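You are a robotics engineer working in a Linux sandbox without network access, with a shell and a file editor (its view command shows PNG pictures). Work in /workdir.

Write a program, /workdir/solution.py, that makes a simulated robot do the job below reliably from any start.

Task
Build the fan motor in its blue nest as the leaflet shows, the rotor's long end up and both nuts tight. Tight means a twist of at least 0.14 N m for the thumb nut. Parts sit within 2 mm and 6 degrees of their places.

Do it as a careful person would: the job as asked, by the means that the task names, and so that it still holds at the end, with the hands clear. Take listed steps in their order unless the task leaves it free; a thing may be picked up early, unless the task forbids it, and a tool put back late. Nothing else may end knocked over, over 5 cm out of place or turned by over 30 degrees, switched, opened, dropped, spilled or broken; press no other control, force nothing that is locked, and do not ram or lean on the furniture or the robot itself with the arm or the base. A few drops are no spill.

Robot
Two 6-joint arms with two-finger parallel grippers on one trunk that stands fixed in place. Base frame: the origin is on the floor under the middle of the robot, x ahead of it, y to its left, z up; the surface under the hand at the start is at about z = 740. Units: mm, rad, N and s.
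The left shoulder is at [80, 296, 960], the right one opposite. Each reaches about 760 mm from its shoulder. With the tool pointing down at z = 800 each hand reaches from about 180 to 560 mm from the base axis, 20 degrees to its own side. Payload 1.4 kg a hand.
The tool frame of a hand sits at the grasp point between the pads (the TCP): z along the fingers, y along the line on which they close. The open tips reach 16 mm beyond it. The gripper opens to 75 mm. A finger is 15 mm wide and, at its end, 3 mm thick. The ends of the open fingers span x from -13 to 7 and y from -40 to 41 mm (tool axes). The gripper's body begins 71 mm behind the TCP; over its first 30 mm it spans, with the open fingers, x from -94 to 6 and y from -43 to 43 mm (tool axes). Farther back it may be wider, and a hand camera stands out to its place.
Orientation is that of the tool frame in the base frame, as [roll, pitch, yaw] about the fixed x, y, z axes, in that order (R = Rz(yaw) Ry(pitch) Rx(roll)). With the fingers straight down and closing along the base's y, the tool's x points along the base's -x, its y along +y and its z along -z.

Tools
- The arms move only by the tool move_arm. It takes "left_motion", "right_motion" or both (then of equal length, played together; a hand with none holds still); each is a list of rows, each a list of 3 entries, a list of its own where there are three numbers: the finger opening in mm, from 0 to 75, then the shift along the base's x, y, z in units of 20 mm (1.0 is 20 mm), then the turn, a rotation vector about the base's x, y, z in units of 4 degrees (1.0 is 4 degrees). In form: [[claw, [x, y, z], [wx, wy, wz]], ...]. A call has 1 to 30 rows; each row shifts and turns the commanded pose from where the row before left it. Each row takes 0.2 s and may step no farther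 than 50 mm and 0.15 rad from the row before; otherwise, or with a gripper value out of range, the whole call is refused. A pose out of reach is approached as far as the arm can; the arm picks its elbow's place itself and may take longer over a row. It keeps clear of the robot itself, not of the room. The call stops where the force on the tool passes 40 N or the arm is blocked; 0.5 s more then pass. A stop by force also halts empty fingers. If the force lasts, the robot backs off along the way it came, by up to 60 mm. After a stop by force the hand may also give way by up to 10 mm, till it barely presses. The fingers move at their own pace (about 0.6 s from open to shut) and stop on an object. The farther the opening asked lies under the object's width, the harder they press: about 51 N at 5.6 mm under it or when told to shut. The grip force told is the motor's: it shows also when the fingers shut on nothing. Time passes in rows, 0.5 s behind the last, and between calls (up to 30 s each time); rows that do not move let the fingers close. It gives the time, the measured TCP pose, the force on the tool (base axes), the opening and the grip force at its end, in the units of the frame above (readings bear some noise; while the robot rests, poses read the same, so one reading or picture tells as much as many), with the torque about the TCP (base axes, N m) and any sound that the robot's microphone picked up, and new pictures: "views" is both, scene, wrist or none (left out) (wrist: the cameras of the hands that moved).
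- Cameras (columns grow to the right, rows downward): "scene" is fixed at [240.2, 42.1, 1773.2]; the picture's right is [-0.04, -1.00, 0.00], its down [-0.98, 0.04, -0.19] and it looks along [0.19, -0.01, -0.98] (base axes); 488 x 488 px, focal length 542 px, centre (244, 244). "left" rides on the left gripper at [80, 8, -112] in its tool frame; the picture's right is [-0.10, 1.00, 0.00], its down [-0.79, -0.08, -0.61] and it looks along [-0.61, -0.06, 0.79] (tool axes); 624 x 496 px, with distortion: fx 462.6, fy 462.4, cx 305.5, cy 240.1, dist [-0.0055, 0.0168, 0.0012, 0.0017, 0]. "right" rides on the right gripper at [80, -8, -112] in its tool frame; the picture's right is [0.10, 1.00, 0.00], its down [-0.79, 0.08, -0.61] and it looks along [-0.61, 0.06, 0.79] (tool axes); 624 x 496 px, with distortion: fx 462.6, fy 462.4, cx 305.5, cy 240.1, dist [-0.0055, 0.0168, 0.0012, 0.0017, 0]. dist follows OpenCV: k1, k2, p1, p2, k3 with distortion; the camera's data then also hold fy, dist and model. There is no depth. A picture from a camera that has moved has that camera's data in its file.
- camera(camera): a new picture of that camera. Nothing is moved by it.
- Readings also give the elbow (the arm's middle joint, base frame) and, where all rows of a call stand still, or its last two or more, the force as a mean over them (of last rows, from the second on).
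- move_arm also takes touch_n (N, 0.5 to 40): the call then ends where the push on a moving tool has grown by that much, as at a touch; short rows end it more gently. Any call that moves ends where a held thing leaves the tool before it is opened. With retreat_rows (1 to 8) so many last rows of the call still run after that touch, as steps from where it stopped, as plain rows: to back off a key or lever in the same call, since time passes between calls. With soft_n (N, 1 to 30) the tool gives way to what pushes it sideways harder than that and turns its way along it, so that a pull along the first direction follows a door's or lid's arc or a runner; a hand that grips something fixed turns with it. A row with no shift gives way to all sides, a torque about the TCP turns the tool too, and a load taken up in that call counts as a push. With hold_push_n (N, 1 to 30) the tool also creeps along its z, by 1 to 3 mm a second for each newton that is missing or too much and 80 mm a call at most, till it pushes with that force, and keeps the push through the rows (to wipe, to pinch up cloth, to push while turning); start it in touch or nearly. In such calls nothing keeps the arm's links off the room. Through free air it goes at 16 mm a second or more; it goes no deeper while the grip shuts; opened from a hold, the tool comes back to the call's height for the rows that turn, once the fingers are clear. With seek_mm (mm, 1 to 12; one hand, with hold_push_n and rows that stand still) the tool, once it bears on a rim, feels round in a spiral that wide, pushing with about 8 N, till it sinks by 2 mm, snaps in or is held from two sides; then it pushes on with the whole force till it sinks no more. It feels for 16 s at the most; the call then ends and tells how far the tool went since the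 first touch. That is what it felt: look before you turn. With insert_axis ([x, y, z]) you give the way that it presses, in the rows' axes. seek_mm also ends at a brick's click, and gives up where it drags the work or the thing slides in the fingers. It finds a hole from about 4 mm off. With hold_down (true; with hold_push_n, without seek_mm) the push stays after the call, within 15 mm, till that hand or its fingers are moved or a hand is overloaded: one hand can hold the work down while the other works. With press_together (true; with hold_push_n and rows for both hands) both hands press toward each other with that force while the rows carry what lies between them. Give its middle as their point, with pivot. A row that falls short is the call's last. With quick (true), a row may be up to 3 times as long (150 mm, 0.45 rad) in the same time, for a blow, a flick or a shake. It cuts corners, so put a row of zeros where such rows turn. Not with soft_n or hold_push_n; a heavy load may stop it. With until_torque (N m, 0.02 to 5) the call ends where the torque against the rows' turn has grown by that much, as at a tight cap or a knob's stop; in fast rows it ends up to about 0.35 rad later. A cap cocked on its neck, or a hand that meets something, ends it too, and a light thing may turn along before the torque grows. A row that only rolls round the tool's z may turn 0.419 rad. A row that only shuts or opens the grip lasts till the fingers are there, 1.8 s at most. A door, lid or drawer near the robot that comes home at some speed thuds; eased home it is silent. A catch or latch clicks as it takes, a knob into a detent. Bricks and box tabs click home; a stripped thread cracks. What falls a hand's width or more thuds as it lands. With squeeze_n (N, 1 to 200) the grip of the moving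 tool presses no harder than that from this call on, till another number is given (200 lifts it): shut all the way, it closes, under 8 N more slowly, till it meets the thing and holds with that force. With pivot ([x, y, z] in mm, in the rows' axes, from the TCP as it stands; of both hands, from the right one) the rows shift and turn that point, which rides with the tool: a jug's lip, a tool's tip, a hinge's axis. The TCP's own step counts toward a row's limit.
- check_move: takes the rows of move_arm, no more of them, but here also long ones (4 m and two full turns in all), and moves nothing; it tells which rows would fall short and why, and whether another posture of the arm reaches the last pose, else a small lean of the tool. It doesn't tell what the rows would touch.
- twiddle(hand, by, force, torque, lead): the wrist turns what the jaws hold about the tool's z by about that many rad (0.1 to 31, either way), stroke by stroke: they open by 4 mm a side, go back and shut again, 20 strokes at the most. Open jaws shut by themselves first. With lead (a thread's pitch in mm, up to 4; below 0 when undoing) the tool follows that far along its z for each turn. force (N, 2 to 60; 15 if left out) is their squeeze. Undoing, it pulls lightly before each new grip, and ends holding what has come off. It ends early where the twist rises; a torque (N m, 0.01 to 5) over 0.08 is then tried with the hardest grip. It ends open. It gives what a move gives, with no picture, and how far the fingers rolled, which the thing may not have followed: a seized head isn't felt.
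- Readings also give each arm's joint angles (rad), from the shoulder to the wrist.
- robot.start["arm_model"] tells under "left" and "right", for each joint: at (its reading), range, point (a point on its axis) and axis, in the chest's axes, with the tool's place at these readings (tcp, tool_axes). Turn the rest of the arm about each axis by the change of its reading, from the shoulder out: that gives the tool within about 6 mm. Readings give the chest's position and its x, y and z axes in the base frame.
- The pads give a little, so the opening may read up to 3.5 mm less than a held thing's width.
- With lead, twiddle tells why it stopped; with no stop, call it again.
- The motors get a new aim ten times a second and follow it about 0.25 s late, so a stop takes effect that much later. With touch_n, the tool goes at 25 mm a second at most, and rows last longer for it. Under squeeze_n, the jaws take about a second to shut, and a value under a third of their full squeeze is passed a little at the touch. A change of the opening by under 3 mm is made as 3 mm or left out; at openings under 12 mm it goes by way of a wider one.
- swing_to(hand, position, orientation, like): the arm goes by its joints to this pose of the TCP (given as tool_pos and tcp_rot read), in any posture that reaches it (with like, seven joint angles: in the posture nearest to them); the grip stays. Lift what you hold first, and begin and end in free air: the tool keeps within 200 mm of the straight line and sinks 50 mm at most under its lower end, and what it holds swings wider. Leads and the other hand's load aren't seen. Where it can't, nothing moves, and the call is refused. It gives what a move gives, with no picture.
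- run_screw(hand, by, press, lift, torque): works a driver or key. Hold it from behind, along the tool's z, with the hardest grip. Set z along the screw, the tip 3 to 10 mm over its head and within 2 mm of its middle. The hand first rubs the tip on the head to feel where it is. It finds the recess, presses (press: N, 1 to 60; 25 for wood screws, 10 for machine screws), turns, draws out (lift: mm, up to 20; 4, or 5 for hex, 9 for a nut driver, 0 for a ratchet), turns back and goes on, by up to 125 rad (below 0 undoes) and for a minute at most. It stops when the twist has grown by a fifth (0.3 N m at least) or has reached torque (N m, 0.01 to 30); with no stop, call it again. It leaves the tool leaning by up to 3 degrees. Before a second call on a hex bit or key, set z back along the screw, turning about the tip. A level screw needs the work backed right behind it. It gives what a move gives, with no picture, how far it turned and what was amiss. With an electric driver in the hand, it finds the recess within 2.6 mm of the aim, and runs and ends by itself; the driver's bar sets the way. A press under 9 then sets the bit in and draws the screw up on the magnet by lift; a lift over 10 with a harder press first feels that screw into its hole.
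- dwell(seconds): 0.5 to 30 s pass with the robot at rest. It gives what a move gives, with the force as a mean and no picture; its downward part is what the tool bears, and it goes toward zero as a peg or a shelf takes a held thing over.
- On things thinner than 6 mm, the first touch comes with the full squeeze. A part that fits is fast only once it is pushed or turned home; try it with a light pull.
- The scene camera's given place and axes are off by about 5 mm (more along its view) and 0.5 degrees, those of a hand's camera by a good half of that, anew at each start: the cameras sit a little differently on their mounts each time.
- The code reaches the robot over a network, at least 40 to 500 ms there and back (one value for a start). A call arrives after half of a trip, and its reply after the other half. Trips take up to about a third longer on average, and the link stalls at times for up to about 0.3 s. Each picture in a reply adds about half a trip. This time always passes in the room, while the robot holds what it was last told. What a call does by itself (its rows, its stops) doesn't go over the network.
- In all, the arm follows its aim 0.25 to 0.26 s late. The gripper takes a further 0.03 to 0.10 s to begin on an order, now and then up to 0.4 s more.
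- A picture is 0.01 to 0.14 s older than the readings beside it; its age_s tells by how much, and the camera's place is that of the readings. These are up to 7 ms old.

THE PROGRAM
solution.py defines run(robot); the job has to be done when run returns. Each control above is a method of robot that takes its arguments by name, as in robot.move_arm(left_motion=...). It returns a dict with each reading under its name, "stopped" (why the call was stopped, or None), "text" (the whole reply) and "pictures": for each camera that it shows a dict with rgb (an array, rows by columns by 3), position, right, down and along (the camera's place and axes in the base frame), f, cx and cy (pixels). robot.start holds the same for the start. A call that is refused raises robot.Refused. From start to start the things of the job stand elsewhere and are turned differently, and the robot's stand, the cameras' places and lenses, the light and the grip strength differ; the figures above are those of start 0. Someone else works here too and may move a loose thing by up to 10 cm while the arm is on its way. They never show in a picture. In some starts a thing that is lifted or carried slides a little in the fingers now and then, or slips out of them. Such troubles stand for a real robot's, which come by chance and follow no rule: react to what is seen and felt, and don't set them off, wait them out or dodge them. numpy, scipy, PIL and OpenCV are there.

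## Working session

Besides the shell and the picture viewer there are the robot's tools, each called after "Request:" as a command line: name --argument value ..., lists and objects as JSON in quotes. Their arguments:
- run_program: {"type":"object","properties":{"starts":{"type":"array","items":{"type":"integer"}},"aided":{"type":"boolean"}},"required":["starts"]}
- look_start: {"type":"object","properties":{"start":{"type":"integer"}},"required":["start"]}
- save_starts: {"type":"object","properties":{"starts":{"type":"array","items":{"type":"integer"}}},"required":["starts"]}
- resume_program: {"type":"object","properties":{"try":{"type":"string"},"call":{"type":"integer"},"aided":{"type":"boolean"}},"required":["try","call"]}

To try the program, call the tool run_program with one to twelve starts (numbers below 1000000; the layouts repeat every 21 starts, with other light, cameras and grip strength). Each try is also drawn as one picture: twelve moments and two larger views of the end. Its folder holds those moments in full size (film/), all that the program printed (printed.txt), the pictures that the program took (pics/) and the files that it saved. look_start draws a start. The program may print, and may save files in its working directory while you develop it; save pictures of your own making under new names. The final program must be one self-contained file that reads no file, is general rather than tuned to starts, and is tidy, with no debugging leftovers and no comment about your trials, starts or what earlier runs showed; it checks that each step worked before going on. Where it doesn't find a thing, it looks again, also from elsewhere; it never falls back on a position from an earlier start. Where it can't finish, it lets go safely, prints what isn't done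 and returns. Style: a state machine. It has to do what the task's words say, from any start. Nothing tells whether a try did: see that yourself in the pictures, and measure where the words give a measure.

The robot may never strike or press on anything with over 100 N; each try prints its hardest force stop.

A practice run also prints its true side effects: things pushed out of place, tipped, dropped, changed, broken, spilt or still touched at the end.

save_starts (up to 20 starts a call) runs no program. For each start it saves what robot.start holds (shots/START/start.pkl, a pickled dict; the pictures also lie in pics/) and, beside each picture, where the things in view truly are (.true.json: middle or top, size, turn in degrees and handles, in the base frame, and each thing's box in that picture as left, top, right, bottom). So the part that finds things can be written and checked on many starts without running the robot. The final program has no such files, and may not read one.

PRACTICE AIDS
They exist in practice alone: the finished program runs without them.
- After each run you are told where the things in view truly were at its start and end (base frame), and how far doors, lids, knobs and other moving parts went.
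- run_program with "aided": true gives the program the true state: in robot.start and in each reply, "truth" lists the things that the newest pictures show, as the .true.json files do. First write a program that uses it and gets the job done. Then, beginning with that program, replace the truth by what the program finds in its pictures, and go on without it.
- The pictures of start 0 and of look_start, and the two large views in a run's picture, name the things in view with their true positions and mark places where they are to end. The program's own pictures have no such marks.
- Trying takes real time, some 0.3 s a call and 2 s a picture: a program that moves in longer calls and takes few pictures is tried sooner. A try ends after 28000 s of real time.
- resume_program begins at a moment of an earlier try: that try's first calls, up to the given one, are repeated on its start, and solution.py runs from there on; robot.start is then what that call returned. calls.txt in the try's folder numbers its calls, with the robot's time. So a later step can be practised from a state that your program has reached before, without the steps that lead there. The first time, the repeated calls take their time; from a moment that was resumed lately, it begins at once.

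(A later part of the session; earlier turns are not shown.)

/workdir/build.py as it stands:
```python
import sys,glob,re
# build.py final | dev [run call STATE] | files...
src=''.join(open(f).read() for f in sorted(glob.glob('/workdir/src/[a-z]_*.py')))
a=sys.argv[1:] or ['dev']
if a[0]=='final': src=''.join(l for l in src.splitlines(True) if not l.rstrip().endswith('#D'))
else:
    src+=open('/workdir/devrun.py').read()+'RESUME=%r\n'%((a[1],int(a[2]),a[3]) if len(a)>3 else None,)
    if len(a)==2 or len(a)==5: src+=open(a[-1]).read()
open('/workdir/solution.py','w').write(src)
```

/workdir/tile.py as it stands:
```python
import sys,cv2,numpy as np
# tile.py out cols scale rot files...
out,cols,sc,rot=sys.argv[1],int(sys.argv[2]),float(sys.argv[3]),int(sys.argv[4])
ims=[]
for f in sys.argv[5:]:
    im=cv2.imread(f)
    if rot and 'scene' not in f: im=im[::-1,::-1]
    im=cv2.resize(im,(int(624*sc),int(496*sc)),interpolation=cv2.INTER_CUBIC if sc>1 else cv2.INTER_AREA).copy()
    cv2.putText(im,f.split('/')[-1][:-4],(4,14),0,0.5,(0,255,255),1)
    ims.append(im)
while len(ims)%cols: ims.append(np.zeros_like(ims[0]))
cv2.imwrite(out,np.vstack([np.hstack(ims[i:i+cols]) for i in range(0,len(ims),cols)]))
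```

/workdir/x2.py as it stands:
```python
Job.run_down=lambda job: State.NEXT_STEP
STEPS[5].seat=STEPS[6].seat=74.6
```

View /workdir/runs/092_start197/film.png

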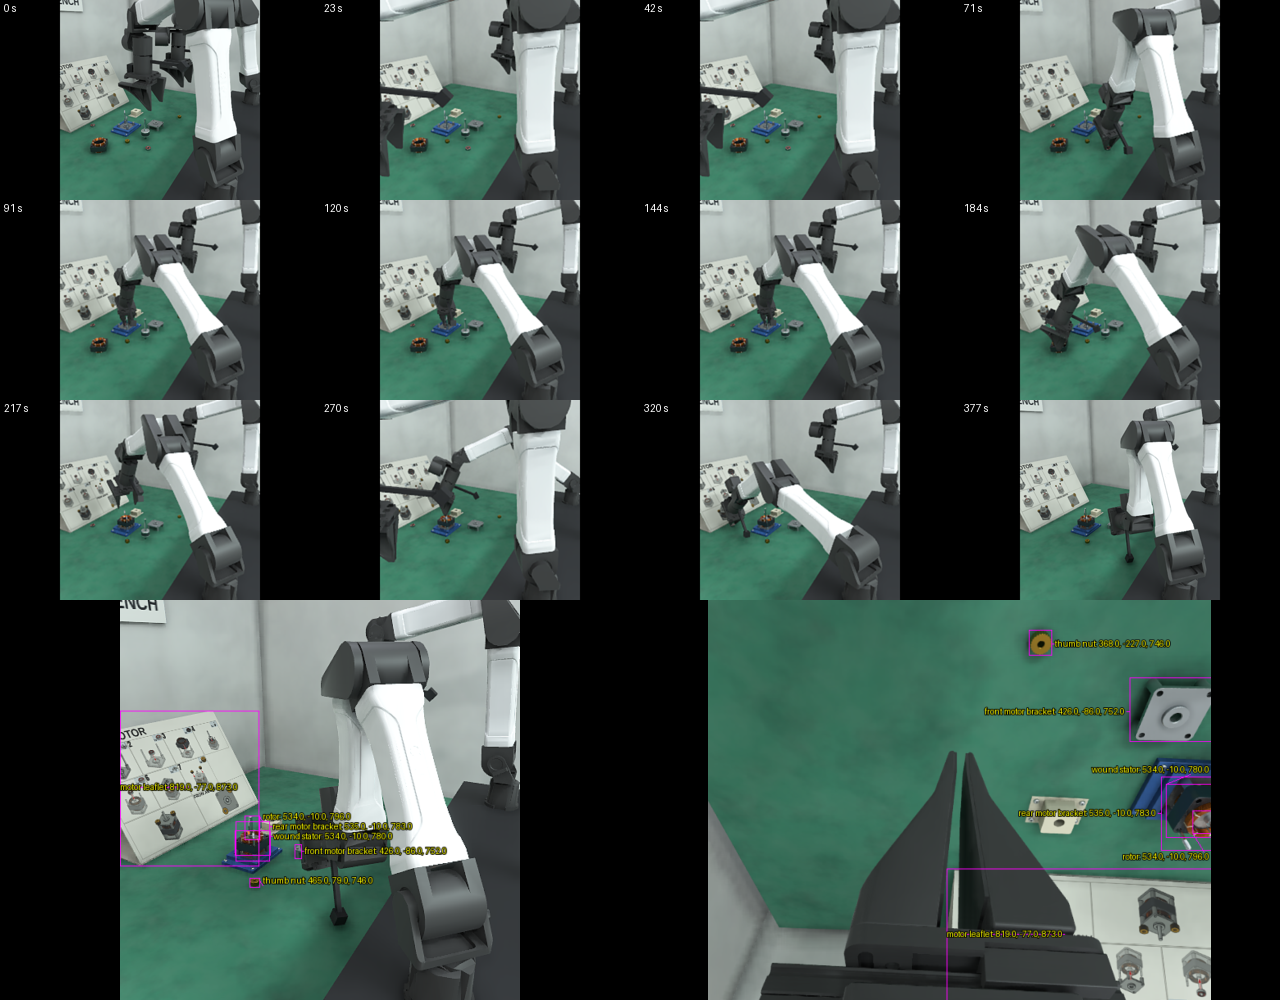

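```bash
cd /workdir && ls runs/092_start197; sed -n '135,190p' runs/092_start197/calls.txt | cut -c1-200; ls runs/092_start197/pics/*.png | tail -14
```

```text
calls.txt
film
film.png
pics
printed.txt
solution.py
135 289.9 s move_arm
136 292.0 s move_arm
137 295.3 s move_arm
138 301.2 s move_arm
139 303.2 s move_arm
140 305.2 s move_arm
141 306.8 s move_arm
142 307.9 s move_arm
143 308.9 s move_arm
144 310.2 s move_arm
145 311.4 s move_arm
146 311.7 s camera
147 313.1 s move_arm
148 314.4 s move_arm
149 315.4 s move_arm
150 316.6 s move_arm
151 317.0 s camera
152 319.6 s move_arm
153 321.1 s move_arm
154 323.0 s move_arm
155 329.0 s move_arm
156 330.7 s move_arm
157 331.7 s move_arm
158 333.1 s move_arm
159 335.0 s move_arm
160 336.0 s move_arm
161 337.6 s move_arm
162 339.6 s move_arm
163 340.6 s move_arm
164 342.0 s move_arm
165 343.9 s move_arm
166 345.0 s move_arm
167 346.4 s move_arm
168 348.6 s move_arm
169 349.6 s move_arm
170 351.1 s move_arm
171 353.0 s move_arm
172 354.1 s move_arm
173 355.5 s move_arm
174 357.4 s move_arm
175 359.0 s move_arm
176 360.0 s move_arm
177 361.4 s move_arm
178 363.4 s move_arm
179 364.4 s move_arm
180 365.8 s move_arm
181 367.7 s move_arm
182 368.8 s move_arm
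183 370.3 s move_arm
184 372.3 s move_arm
185 373.3 s move_arm
186 374.8 s move_arm
187 376.7 s move_arm
runs/092_start197/pics/154_right.png
runs/092_start197/pics/155_right.png
runs/092_start197/pics/162_right.png
runs/092_start197/pics/163_right.png
runs/092_start197/pics/164_right.png
runs/092_start197/pics/166_left.png
runs/092_start197/pics/167_left.png
runs/092_start197/pics/168_left.png
runs/092_start197/pics/170_left.png
runs/092_start197/pics/172_left.png
runs/092_start197/pics/173_left.png
runs/092_start197/pics/179_left.png
runs/092_start197/pics/184_left.png
runs/092_start197/pics/188_left.png
```

```bash
cd /workdir && python tile.py tmp/a.png 3 0.9 1 runs/092_start197/pics/{179,184,188}_left.png; python build.py dev x2.py
```

```text
(no output)
```

View /workdir/tmp/a.png

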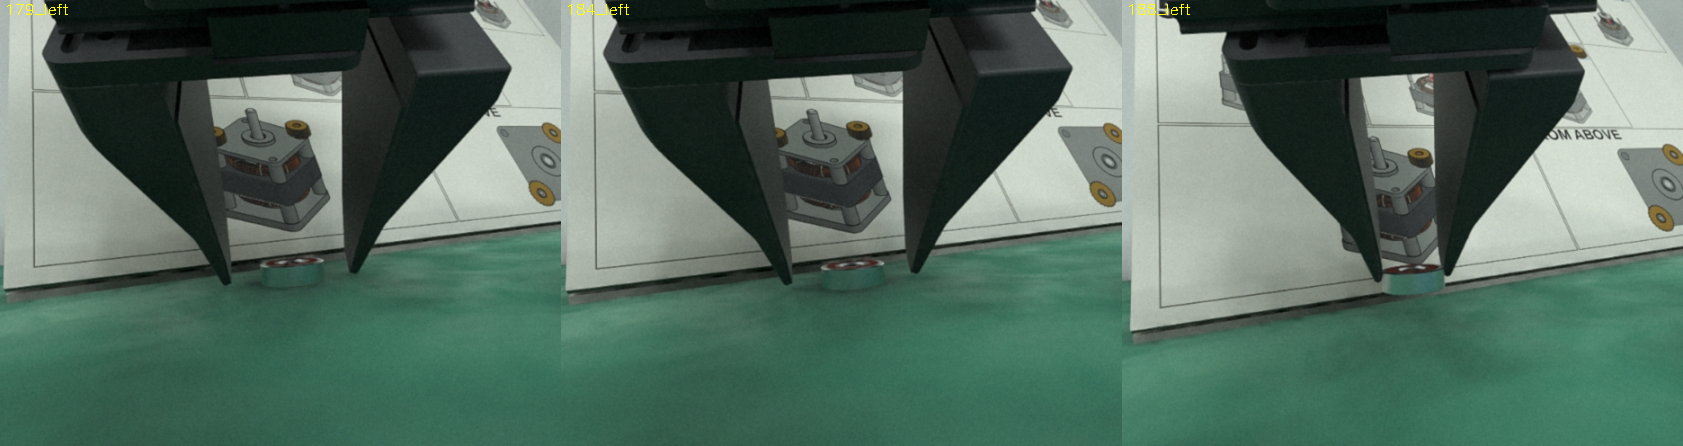

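Request:
run_program --starts '[197,205,207]' --aided true

```text
start 197: the program ran to its end; ended at 542 s after 243 calls; force stops 0; side effects: none; picture: runs/093_start197/film.png
truly, at the start (base frame, mm): ball bearing middle [688.0, 43.0, 743.0], turned -108.0 degrees; ball bearing middle [368.0, 77.0, 743.0], turned 169.0 degrees; wound stator middle [531.0, 164.0, 758.0], turned 123.0 degrees; rotor middle [414.0, 21.0, 786.0], turned 66.0 degrees; front motor bracket middle [426.0, -86.0, 752.0], turned -178.0 degrees; thumb nut middle [465.0, 79.0, 746.0], turned 5.0 degrees; thumb nut middle [368.0, -227.0, 746.0], turned -146.0 degrees; rear motor bracket middle [535.0, -10.0, 783.0], turned -90.0 degrees
truly, at the end (base frame, mm): wound stator middle [535.0, -10.0, 780.0], turned 91.0 degrees; rotor middle [535.0, -11.0, 796.0], turned 47.0 degrees; front motor bracket middle [535.0, -11.0, 802.0], turned 180.0 degrees; thumb nut middle [512.0, 13.0, 821.0], turned -7.0 degrees; thumb nut middle [558.0, -33.0, 821.0], turned -129.0 degrees; rear motor bracket middle [535.0, -10.0, 783.0], turned -90.0 degrees
The motor is built and both nuts are tight.

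start 205: the program ran to its end; ended at 643 s after 281 calls; force stops 0; side effects: none; picture: runs/093_start205/film.png
truly, at the start (base frame, mm): ball bearing middle [398.0, -2.0, 743.0], turned -67.0 degrees; ball bearing middle [659.0, 207.0, 743.0], turned 108.0 degrees; wound stator middle [411.0, 94.0, 758.0], turned 44.0 degrees; rotor middle [639.0, 150.0, 786.0], turned 8.0 degrees; front motor bracket middle [636.0, 60.0, 752.0], turned -173.0 degrees; thumb nut middle [511.0, -96.0, 746.0], turned -142.0 degrees; thumb nut middle [502.0, -151.0, 746.0], turned 167.0 degrees
truly, at the end (base frame, mm): wound stator middle [535.0, 90.0, 780.0], turned 90.0 degrees; rotor middle [535.0, 90.0, 796.0], turned -8.0 degrees; front motor bracket middle [534.0, 90.0, 802.0], turned -180.0 degrees; thumb nut middle [558.0, 67.0, 821.0], turned -136.0 degrees; thumb nut middle [511.0, 113.0, 821.0], turned -134.0 degrees
The motor is built and both nuts are tight.

start 207: the program ran to its end; ended at 549 s after 292 calls; force stops 0; side effects: none; picture: runs/093_start207/film.png
truly, at the start (base frame, mm): ball bearing middle [625.0, 250.0, 743.0], turned 173.0 degrees; ball bearing middle [517.0, -14.0, 743.0], turned -42.0 degrees; wound stator middle [395.0, 327.0, 758.0], turned -100.0 degrees; rotor middle [425.0, -32.0, 786.0], turned 118.0 degrees; front motor bracket middle [562.0, -166.0, 752.0], turned -21.0 degrees; thumb nut middle [507.0, 192.0, 746.0], turned 14.0 degrees; thumb nut middle [531.0, -247.0, 746.0], turned -146.0 degrees
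truly, at the end (base frame, mm): wound stator middle [535.0, 90.0, 780.0], turned -90.0 degrees; rotor middle [534.0, 90.0, 796.0], turned 139.0 degrees; front motor bracket middle [534.0, 90.0, 802.0], turned 90.0 degrees; thumb nut middle [558.0, 67.0, 821.0], turned -1.0 degrees; thumb nut middle [511.0, 113.0, 821.0], turned -90.0 degrees
The motor is built and both nuts are tight.
```

```bash
cd /workdir && wc -l src/*.py && cat src/e_hand.py
```

```text
   296 src/a_geom.py
   349 src/b_shapes.py
   149 src/c_view.py
    59 src/d_arm.py
   456 src/e_hand.py
   208 src/f_survey.py
   248 src/g_site.py
   665 src/z_main.py
  2430 total


# ---------------------------------------------------------------------------------------------
# A hand: where it truly is, and how to take it somewhere
# ---------------------------------------------------------------------------------------------

OPEN = 75.0
HARDEST = 200.0
FRICTION = np.array([5.5, 15.0, 8.0, 6.5, 7.5, 5.0]) * 1e-3  # how far each joint trails its aim (rad)
SCATTER = np.array([1.5, 3.0, 3.5, 3.5, 2.0, 2.0]) * 1e-3  # of where a joint comes to rest (rad)
WANDER = 0.7  # of where the tool comes to rest besides (mm)
PLAY = np.array([3.0, 0.5, 0.5, 1.0, 2.0, 1.0]) * 1e-3  # half the backlash of each joint (rad)
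STIFFNESS = np.array([80.0, 80.0, 80.0, 10.0, 10.0, 10.0])  # N m per rad
LINK_MASSES = (1.2, 1.0, 0.45, 0.4, 0.75)
NO_FORCE = np.zeros(3)

# The errors that each hand learns from its pictures.
OFFSETS, SAG, SLACK, TOOL, FRAME, LOCAL, SUBJECT = (slice(i, i + 6) for i in range(0, 42, 6))
ERROR_SPREAD = np.r_[0.0, [0.04] * 5, 0.06 / STIFFNESS, [0.4] * 6, [1.5] * 3, 0.01, 0.01, 0.0,
                     25.0, 25.0, 6.0, 0.012, 0.012, 0.08, [0.5] * 3, [0.002] * 3, [0.0] * 6]
SURPRISE = 18.0  # chi-square of a fit that the known doubt does not explain
UPSET = uncertainty(2.5, 0.6)
MIDDLE = np.array([520.0, 0.0, BENCH])  # the frame's own error turns about this point


class Trouble(Exception):
    """Something went otherwise than planned; the step may be tried again."""


def lever(arm):
    """Turns a nudge about one point into the same nudge about a point `arm` further."""
    matrix = np.eye(6)
    matrix[:3, 3:] = np.cross(arm, np.eye(3))
    return matrix


class Lag:
    """Learns where the joints rest beside their aim: off by a droop, and behind by friction."""

    def __init__(self):
        self.values = np.r_[np.zeros(6), FRICTION]
        self.doubt = np.diag(np.r_[[0.002] * 6, 0.25 * FRICTION, [1.0] * 3, [0.0] * 3] ** 2)

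    def offset(self, lead):
        """`lead` is the way that each joint went last, from -1 to 1."""
        return self.values[:6] - lead * self.values[6:]

    def lose_command(self):
        """Allows for the robot having set its commanded pose anew, as it does after a stop."""
        self.doubt[12:, 12:] += uncertainty(8, 2)

    def learn(self, surprise, lead, way, per_drift):
        """Takes in how far the joints missed. Returns the share of it that is drift of the commanded pose."""
        self.doubt += np.diag(np.r_[np.r_[[0.0015] * 6, 0.15 * FRICTION] ** 2 * way, [0.15 ** 2] * 3, [0.0] * 3])
        moved = np.abs(lead) > 0.99
        slopes, per_mm = np.hstack([np.eye(6), -np.diag(lead), per_drift])[moved], per_drift[moved, :3]
        spread = slopes @ self.doubt @ slopes.T + np.diag(SCATTER[moved] ** 2) + per_mm @ per_mm.T * WANDER ** 2
        weighted = np.linalg.solve(spread, surprise[moved])
        step = self.doubt @ slopes.T @ weighted * 4 / max(4.0, math.sqrt(surprise[moved] @ weighted))
        self.doubt -= self.doubt @ slopes.T @ np.linalg.solve(spread, slopes @ self.doubt)
        self.values += step[:12]
        return step[12:]


class Hand:
    """Poses are true ones, in the frame that the nest fixes; `joints` are the motors' readings."""

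    def __init__(self, robot, name):
        self.robot = robot
        self.name = name
        self.side = 1 if name == "left" else -1
        self.chain = Chain(robot.start, name)
        self.errors = np.zeros(len(ERROR_SPREAD))
        self.errors[SAG] = 0.08 / STIFFNESS
        self.doubt = np.diag(ERROR_SPREAD ** 2)
        self.lag = Lag()
        self.subject = None
        self.load = None
        self.weight = 0.0
        self.push = NO_FORCE
        self.slack = np.zeros(6)
        self.claw = OPEN
        self.joints = np.array(robot.start[name + "_joint angles"])[self.chain.used]
        self.take(robot.start)
        self.command, self.aim = self.read, self.joints
        self.mount = inverse(self.read) @ View(robot.start["pictures"][name]).camera

    # ----- readings

    def take(self, reply):
        self.reply = reply
        self.read = pose(reply[self.name + "_tool_pos"],
                         Rotation.from_euler("xyz", reply[self.name + "_tcp_rot"]).as_matrix())
        self.opening = reply[self.name + "_opening"]
        joints = np.array(reply[self.name + "_joint angles"])[self.chain.used]
        weights = np.array([5.0] * 3 + [0.7e3] * 3)  # against the noise of the joints' own readings
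        slopes = self.chain.jacobian(joints) * weights[:, None]
        miss = difference(self.read, self.chain.forward(joints)) * weights
        self.pass_through(joints + np.linalg.solve(slopes.T @ slopes + 1e6 * np.eye(6), slopes.T @ miss))

    def pass_through(self, joints):
        """Follows the backlash, and lets the local error fade with the way gone."""
        self.slack = np.clip(self.slack + (joints - self.joints) / PLAY, -1, 1)
        kept = math.exp(-np.linalg.norm(joints - self.joints) / 0.6)
        self.joints = joints
        self.errors[LOCAL] *= kept
        self.doubt[LOCAL] *= kept
        self.doubt[:, LOCAL] *= kept
        self.doubt[LOCAL, LOCAL] += np.diag(ERROR_SPREAD[LOCAL] ** 2) * (1 - kept ** 2) * 1.3

    def twist(self, axis):
        """The torque that the motors tell of, about the upright line through `axis` (N m)."""
        force = self.reply[self.name + "_ft_force"]
        return self.reply[self.name + "_torque"][2] + np.cross(self.place[:3, 3] - axis, force)[2] / 1000

    def model(self, joints):
        """The true pose at these readings, and how it depends on the errors."""
        tool, points, axes = self.chain.frames(joints)
        centres = [points[1:3].mean(0), points[2:4].mean(0), points[3], points[4], apply(tool, [-43, 0, -95])]
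        torque = (np.cross(tool[:3, 3] - points, -self.push - self.weight * UP) * axes).sum(1) / 1000
        for link, (mass, centre) in enumerate(zip(LINK_MASSES, centres)):
            torque[:link + 2] += (np.cross(centre - points, -9.81e-3 * mass * UP) * axes).sum(1)[:link + 2]
        slack = -PLAY * self.slack
        e = self.errors
        true_joints = joints + e[OFFSETS] + e[SAG] * torque + (1 + e[SLACK]) * slack
        place = nudged(pose(MIDDLE), e[FRAME]) @ pose(-MIDDLE) @ self.chain.forward(true_joints)
        place = nudged(place @ nudged(np.eye(4), e[TOOL]), e[LOCAL])
        jacobian = self.chain.jacobian(true_joints)
        return place, np.hstack([jacobian, jacobian * torque, jacobian * slack, np.kron(np.eye(2), place[:3, :3]),
                                 lever(place[:3, 3] - MIDDLE - e[FRAME][:3]), np.eye(6), np.zeros((6, 6))])

    @property
    def place(self):
        return self.model(self.joints)[0]

    def joints_for(self, target, joints=None):
        """The readings at which the tool is at `target`, and what is missed (mm)."""
        joints = self.chain.guess(target) if joints is None else joints
        for _ in range(2):
            as_read = self.chain.forward(joints) @ inverse(self.model(joints)[0]) @ target
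            joints, miss = self.chain.solve(as_read, joints)
        return joints, miss

    def reach(self, target, bend=0.7):
        """The readings for `target` if it lies well within reach, else None."""
        joints, miss = self.joints_for(target)
        room = np.minimum(joints - self.chain.limits[:, 0], self.chain.limits[:, 1] - joints)
        return joints if miss < 0.5 and joints[2] > bend and room.min() > 0.12 else None

    def bearing_of(self, point):
        """The heading that points straight out from the shoulder toward `point`, and its distance."""
        way = np.asarray(point)[:2] - self.chain.points[0][:2]
        return math.atan2(way[1], way[0]), float(np.linalg.norm(way))

    def nearest(self, target):
        """The readings for `target`, drawn toward the shoulder and out of a backward tilt as far as is needed."""
        heading = self.bearing_of(target[:3, 3])[0]
        for back in range(0, 300, 8):
            righted = target @ tipped([0, 0, 0], np.clip(tilt_of(target), -back * DEG / 2, 0))
            joints = self.reach(shifted(righted, -back * level(heading)), 0.62)
            if joints is not None:
                return joints
        raise Trouble(f"a pose is out of the {self.name} arm's reach")

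    def spheres(self, joints):
        """Balls (x, y, z, radius) that cover the arm from the shoulder to the fingertips."""
        tool, points, _ = self.chain.frames(joints)
        links = np.vstack([np.linspace(points[1], points[2], 6), np.linspace(points[2], points[3], 6), points[4]])
        return np.vstack([np.c_[links, np.full(len(links), 60.0)],
                          np.c_[apply(tool, HAND_BALLS[:, :3]), HAND_BALLS[:, 3]]])

    def body(self):
        return gripper_shape(self.opening, self.side), self.place

    # ----- pictures

    def view(self):
        """A picture from this hand's camera, at the pose that the camera is believed to have."""
        if self.name not in (self.reply.get("pictures") or {}):
            self.reply = {**self.reply, "pictures": self.robot.camera(camera=self.name)["pictures"]}
        view = View(self.reply["pictures"][self.name])
        view.camera = self.place @ self.mount
        return view

    def find_mount(self):
        """Measures how the camera sits, from the outline of the fingers."""
        view = self.view()
        view.camera = self.mount
        fingers = Shape()
        fingers.samples = gripper_shape(self.opening, self.side).samples
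        tries = []
        for depth in (-4, 0, 4):
            start = pose(view.camera[:3, 2] * depth)
            shift, score = view.best_shift(fingers, start, 30)
            tries.append((score, shifted(start, (view.rays(view.centre + shift) - view.rays(view.centre)) * 130)))
        fit = view.fit(fingers, np.eye(4), uncertainty(3, 0.25), start=max(tries, key=lambda t: t[0])[1],
                       spreads=WIDE)
        if fit.good(0.75):
            self.mount = inverse(fit.place) @ self.mount
        return fit.good(0.75)

    def attend(self, place, covariance):
        """Makes a loose thing the subject, whose pose is then learnt along with the hand's errors."""
        self.subject = place
        self.errors[SUBJECT] = 0
        self.doubt[SUBJECT] = self.doubt[:, SUBJECT] = 0
        self.doubt[SUBJECT, SUBJECT] = covariance

    def loosen(self, home, covariance, kept):
        """Allows for the subject having been pushed about within its play round `home`."""
        self.subject = nudged(home, kept * difference(self.subject, home))
        self.doubt[SUBJECT] *= kept
        self.doubt[:, SUBJECT] *= kept
        self.doubt[SUBJECT, SUBJECT] += covariance * (1 - kept ** 2)

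    def measure(self, view, shape, place=None, others=(), wary=True, **options):
        """Fits a fixed thing at `place`, or else the subject. A surprise is put down to a passing error."""
        expected = self.subject if place is None else place
        tool, slopes = self.model(self.joints)
        slopes = -lever(expected[:3, 3] - tool[:3, 3]) @ slopes
        slopes[:, SUBJECT] = np.eye(6) * (place is None)
        covariance = slopes @ self.doubt @ slopes.T
        fit = view.fit(shape, expected, covariance, [self.body(), *others], **options)
        fit.slopes, fit.covariance, fit.step = slopes, covariance, difference(fit.place, expected)
        if wary and fit.good() and fit.step @ np.linalg.solve(covariance, fit.step) > SURPRISE:
            trace("(!)", end="")  #D
            self.doubt[LOCAL, LOCAL] += UPSET
            return self.measure(view, shape, place, others, wary=False, start=fit.place)
        return fit

    def learn(self, fit, view):
        record("fit", self, fit=fit)  #D
        shared = self.doubt @ fit.slopes.T
        self.errors += shared @ np.linalg.solve(fit.covariance, fit.step)
        weights = np.linalg.solve(np.eye(6) + fit.information @ fit.covariance, fit.information)
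        self.doubt -= shared @ weights @ shared.T
        self.doubt = (self.doubt + self.doubt.T) / 2
        self.doubt[LOCAL, LOCAL] += np.diag(ERROR_SPREAD[LOCAL] ** 2) * 0.03
        if self.subject is not None:
            self.subject = nudged(self.subject, self.errors[SUBJECT])
            self.errors[SUBJECT] = 0
        view.camera = self.place @ self.mount

    def track(self, view, shape, place=None, others=(), agreement=0.7):
        """Learns from a thing in the picture, searching more widely if it is not where expected."""
        fit = self.measure(view, shape, place, others)
        if fit.count > 40 and fit.agreement < agreement:
            self.doubt[LOCAL, LOCAL] += UPSET
            start = view.locate(shape, self.subject if place is None else place, 36, [self.body(), *others])[0]
            fits = [self.measure(view, shape, place, others, **options)
                    for options in ({}, {"start": start, "spreads": WIDE})]
            fit = max(fits, key=lambda found: found.agreement)
        if fit.good(count=40):
            self.learn(fit, view)
        trace(f"[{fit.agreement:.2f}/{fit.count}]", end="")  #D
        return fit.good(count=40)

    # ----- moves

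    def play(self, aims, claw, **options):
        """One row for each set of joint aims, or more where the step would be too long."""
        steps = []
        for aim in aims:
            whole = difference(self.chain.forward(aim), self.command)
            count = 1 + int(max(np.linalg.norm(whole[:3]) / 47, np.linalg.norm(whole[3:]) / 0.145))
            steps += [whole / count] * count
            self.command, self.aim = nudged(self.command, whole), aim
        self.send(steps, claw, **options)

    def send(self, steps, claw, look=False, **options):
        self.claw = float(claw)
        rows = [[self.claw, (step[:3] / 20).tolist(), (step[3:] / (4 * DEG)).tolist()]
                for step in steps + [np.zeros(6)] * look]
        for first in range(0, len(rows), 30):
            if look and first + 30 >= len(rows):
                options["views"] = "wrist"
            reply = self.robot.move_arm(**{self.name + "_motion": rows[first:first + 30]}, **options)
            self.take(reply)
            record("move", self, options=options)  #D
            if "the measured one" in reply["text"] or "out of reach" in reply["text"]:
                self.command, self.aim = self.read, self.joints
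                self.lag.lose_command()
            if "torque grew" in (reply["stopped"] or ""):
                return
            if reply["stopped"]:
                raise Trouble(reply["stopped"])

    def aim_for(self, joints, lead):
        """The aim at which the joints rest at these readings, under the load and the push."""
        torque = self.chain.jacobian(joints)[:3].T @ (self.push + self.weight * UP) / 1000
        return joints + torque / STIFFNESS - self.lag.offset(lead)

    def spaced(self, route, pace):
        """Joint readings for rows of at most `pace` mm along the route, easing in and out."""
        fine = np.vstack([np.linspace(a, b, 2 + int(np.abs(b - a).max() / 0.05))[:-1]
                          for a, b in zip(route, route[1:])] + [route[-1]])
        poses = [self.chain.forward(joints) for joints in fine]
        steps = np.array([difference(b, a) for a, b in zip(poses, poses[1:])])
        way = np.r_[0, np.cumsum(np.maximum(np.linalg.norm(steps[:, :3], axis=1),
                                            np.linalg.norm(steps[:, 3:], axis=1) * 280) + 1e-9)]
        count = math.ceil(way[-1] / pace) + (way[-1] > pace / 2)
        speeds = np.minimum(1, np.minimum(np.arange(count) + 1, count - np.arange(count)) / 2)
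        marks = np.cumsum(speeds) / speeds.sum() * way[-1]
        return np.array([np.interp(marks, way, column) for column in fine.T]).T

    def follow(self, route, pace=38, claw=None, free=True, **options):
        """Follows a list of joint readings. `free` tells that nothing is touched at the end."""
        start, lead, aims = self.joints, np.zeros(6), []
        for joints in self.spaced([start, *route], pace):
            lead = np.clip(lead + (joints - self.joints) / 1.2e-3, -1, 1)
            aims.append(self.aim_for(joints, lead))
            self.pass_through(joints)
        self.play(aims, self.claw if claw is None else claw, **options)
        if free:
            record("land", self, miss=self.joints - route[-1], lead=lead, way=route[-1] - start)  #D
            axes = block_diag(np.eye(3), self.command[:3, :3])
            per_drift = np.linalg.pinv(self.chain.jacobian(self.joints)) @ axes
            drift = self.lag.learn(self.joints - route[-1], lead, np.linalg.norm(self.joints - start), per_drift)
            self.command = nudged(self.command, axes @ drift)

    def line(self, targets):
        """Joint readings along straight lines through the given poses."""
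        route, place, joints = [], self.place, self.joints
        for target in targets:
            step = difference(target, place)
            count = 1 + int(max(np.linalg.norm(step[:3]) / 20, np.linalg.norm(step[3:]) / 0.1))
            for i in range(count):
                joints, miss = self.joints_for(nudged(place, step * (i + 1) / count), joints)
                if miss > 3 or joints[2] < 0.35:
                    raise Trouble(f"a pose is out of the {self.name} arm's reach")
                route.append(joints)
            place = target
        return route

    def fine(self, target, point):
        """Readings for a pose close by. A small turn of the shoulder is left to the wrist, which is finer."""
        joints = self.line([target])[-1]
        spare = joints[0] - self.joints[0]
        if abs(spare) < 0.005:
            slopes = np.diag([1, 1, 1, 25, 25, 100]) @ lever(point - self.place[:3, 3]) @ self.chain.jacobian(joints)
            joints += np.r_[-spare, np.linalg.lstsq(slopes[:, 1:], slopes[:, 0] * spare, rcond=None)[0]]
        return joints

    def go(self, *targets, **options):
        self.follow(self.line(targets), **options)

    def settle(self, target, tolerance, claw=None):
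        """Goes to a pose close by, and again while the readings tell that it was missed."""
        too_high = 0
        for attempt in range(8):
            miss = difference(self.place, target)[:3]
            if np.abs(miss).max() < tolerance * (1 + 0.1 * attempt):
                return
            too_high = too_high + 1 if miss[2] > 3.5 else 0
            if too_high > 4:
                raise Trouble(f"something holds the {self.name} hand up")
            self.follow([self.fine(target, apply(target, [0, 0, FINGER_END]))], pace=3, claw=claw)

    def ease(self):
        """Ends any push, so that the arm stays where it is when the fingers open."""
        rows, self.push = 2 + int(-self.push[2] / 4), NO_FORCE
        self.play(np.linspace(self.aim, self.aim_for(self.joints, 0), rows)[1:], self.claw)

    def grip(self, claw, **options):
        self.send([np.zeros(6)], claw, **options)

    def pinch(self, width):
        """Grips a thin thing lightly. The squeeze comes out unevenly, so it is read and tried again."""
        claw = width - 0.9
        for _ in range(16):
            with contextlib.suppress(Trouble):
                self.grip(width + 6)
                self.grip(claw, squeeze_n=HARDEST)
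                squeeze = self.reply[self.name + "_finger_force"]
                trace(f" pinch {claw:.2f} {self.opening} {squeeze}")  #D
                if 2.5 < squeeze < 10:
                    return
                if self.opening < width - 1.5:
                    break
                claw += 0.1 if squeeze > 5 else -0.1
        raise Trouble(f"the {self.name} hand finds no light grip")

    def lookout(self, heading, radius=280):
        """The readings at which the camera looks over the bench from high up."""
        target = pose(self.chain.points[0] * [1, 1, 0] + radius * level(heading) + (BENCH + 235) * UP,
                      tool_axes(heading, 5 * DEG))
        return self.chain.solve(target, self.chain.guess(target))[0]

    def sight(self, point, heading, tilt, distance):
        """A pose at which the camera sees `point` beside the fingertips."""
        axes = tool_axes(heading, tilt)
        return pose(point - axes @ (LENS + distance * np.array([-0.41, 0, 0.91])), axes)


class Load:
    """A part between the fingers; its poses are in the tool frame."""

    SNUG = uncertainty([0.5, 0.25, 0.5], [0.3, 0.7, 0.3])
    LOOSE = uncertainty([0.7, 0.5, 4.0], [0.5, 6.0, 0.5])  # along the heading, across it, and up
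    SWUNG = uncertainty([4.0, 0.5, 4.0], [0.5, 15.0, 0.5])
    PADS = pose([2, 0, 11])  # a load leans about this point

    def __init__(self, hand, kind, place):
        self.hand = hand
        self.kind = kind
        self.held = self.anchor = inverse(hand.place) @ place
        self.agreement = None

    @property
    def place(self):
        return self.hand.place @ self.held

    @property
    def tilt(self):
        """Of the hand, when the part is upright."""
        return tilt_of(inverse(self.held))

    def regard_as(self, kind):
        """Makes another side of the part its foot. A low part is left to tip the last degrees by itself."""
        short = tipped([0, 0, 0], 6 * DEG * (kind.hold < 5))
        self.held = self.anchor = self.held @ self.kind.lie @ inverse(kind.lie) @ short
        self.kind = kind

    def is_there(self):
        return self.kind.is_held(self.hand.opening)

    def search(self, view, others):
        """Where the part shows best if it has leant over, and if it has sunk: as (expected, found)."""
        pads, shape = self.hand.place @ self.PADS, self.kind.shape
        leaning = [pads @ tipped([0, 0, 0], lean * DEG) @ inverse(pads) @ self.place for lean in range(-30, 31, 5)]
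        yield self.hand.place @ self.anchor, view.search(shape, leaning, 40, others)[0]
        if self.kind is ROTOR:
            sunk = view.search(shape, [shifted(self.place, -depth * UP) for depth in range(8, 36, 3)], 10, others)[0]
            yield sunk, sunk

    def check(self, view, others=(), play=LOOSE):
        """Measures how the part sits in the fingers, since it may have slid."""
        if not self.is_there():
            raise Trouble(f"the {self.kind.name} is not in the fingers")
        tool, shape, others = self.hand.place, self.kind.shape, [self.hand.body(), *others]
        anchor = tool @ self.anchor
        axes = lever(anchor[:3, 3] - (tool @ self.PADS)[:3, 3]) @ np.kron(np.eye(2), turn(UP * heading_of(tool)))
        fit = view.fit(shape, anchor, axes @ self.SNUG @ axes.T, others, start=self.place)
        moved = separation(fit.place, anchor) > 1.2
        if self.agreement is None or moved or fit.agreement < self.agreement - 0.12:
            tries = [(anchor, fit.place, NARROW), *((*poses, WIDE) for poses in self.search(view, others))]
            loose = max((view.fit(shape, expected, axes @ play @ axes.T, others, start, spreads)
                         for expected, start, spreads in tries), key=lambda found: found.agreement * found.good(0))
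            if moved or loose.agreement > fit.agreement + 0.05:
                fit = loose
                trace(" slid", difference(inverse(tool) @ fit.place, self.anchor) * D6, end="")  #D
            if not fit.good(0.45):
                raise Trouble(f"the {self.kind.name} does not sit well in the fingers")
            self.anchor, self.agreement = inverse(tool) @ fit.place, fit.agreement
        trace(f"[h{fit.agreement:.2f}]", end="")  #D
        self.held = inverse(tool) @ fit.place
```

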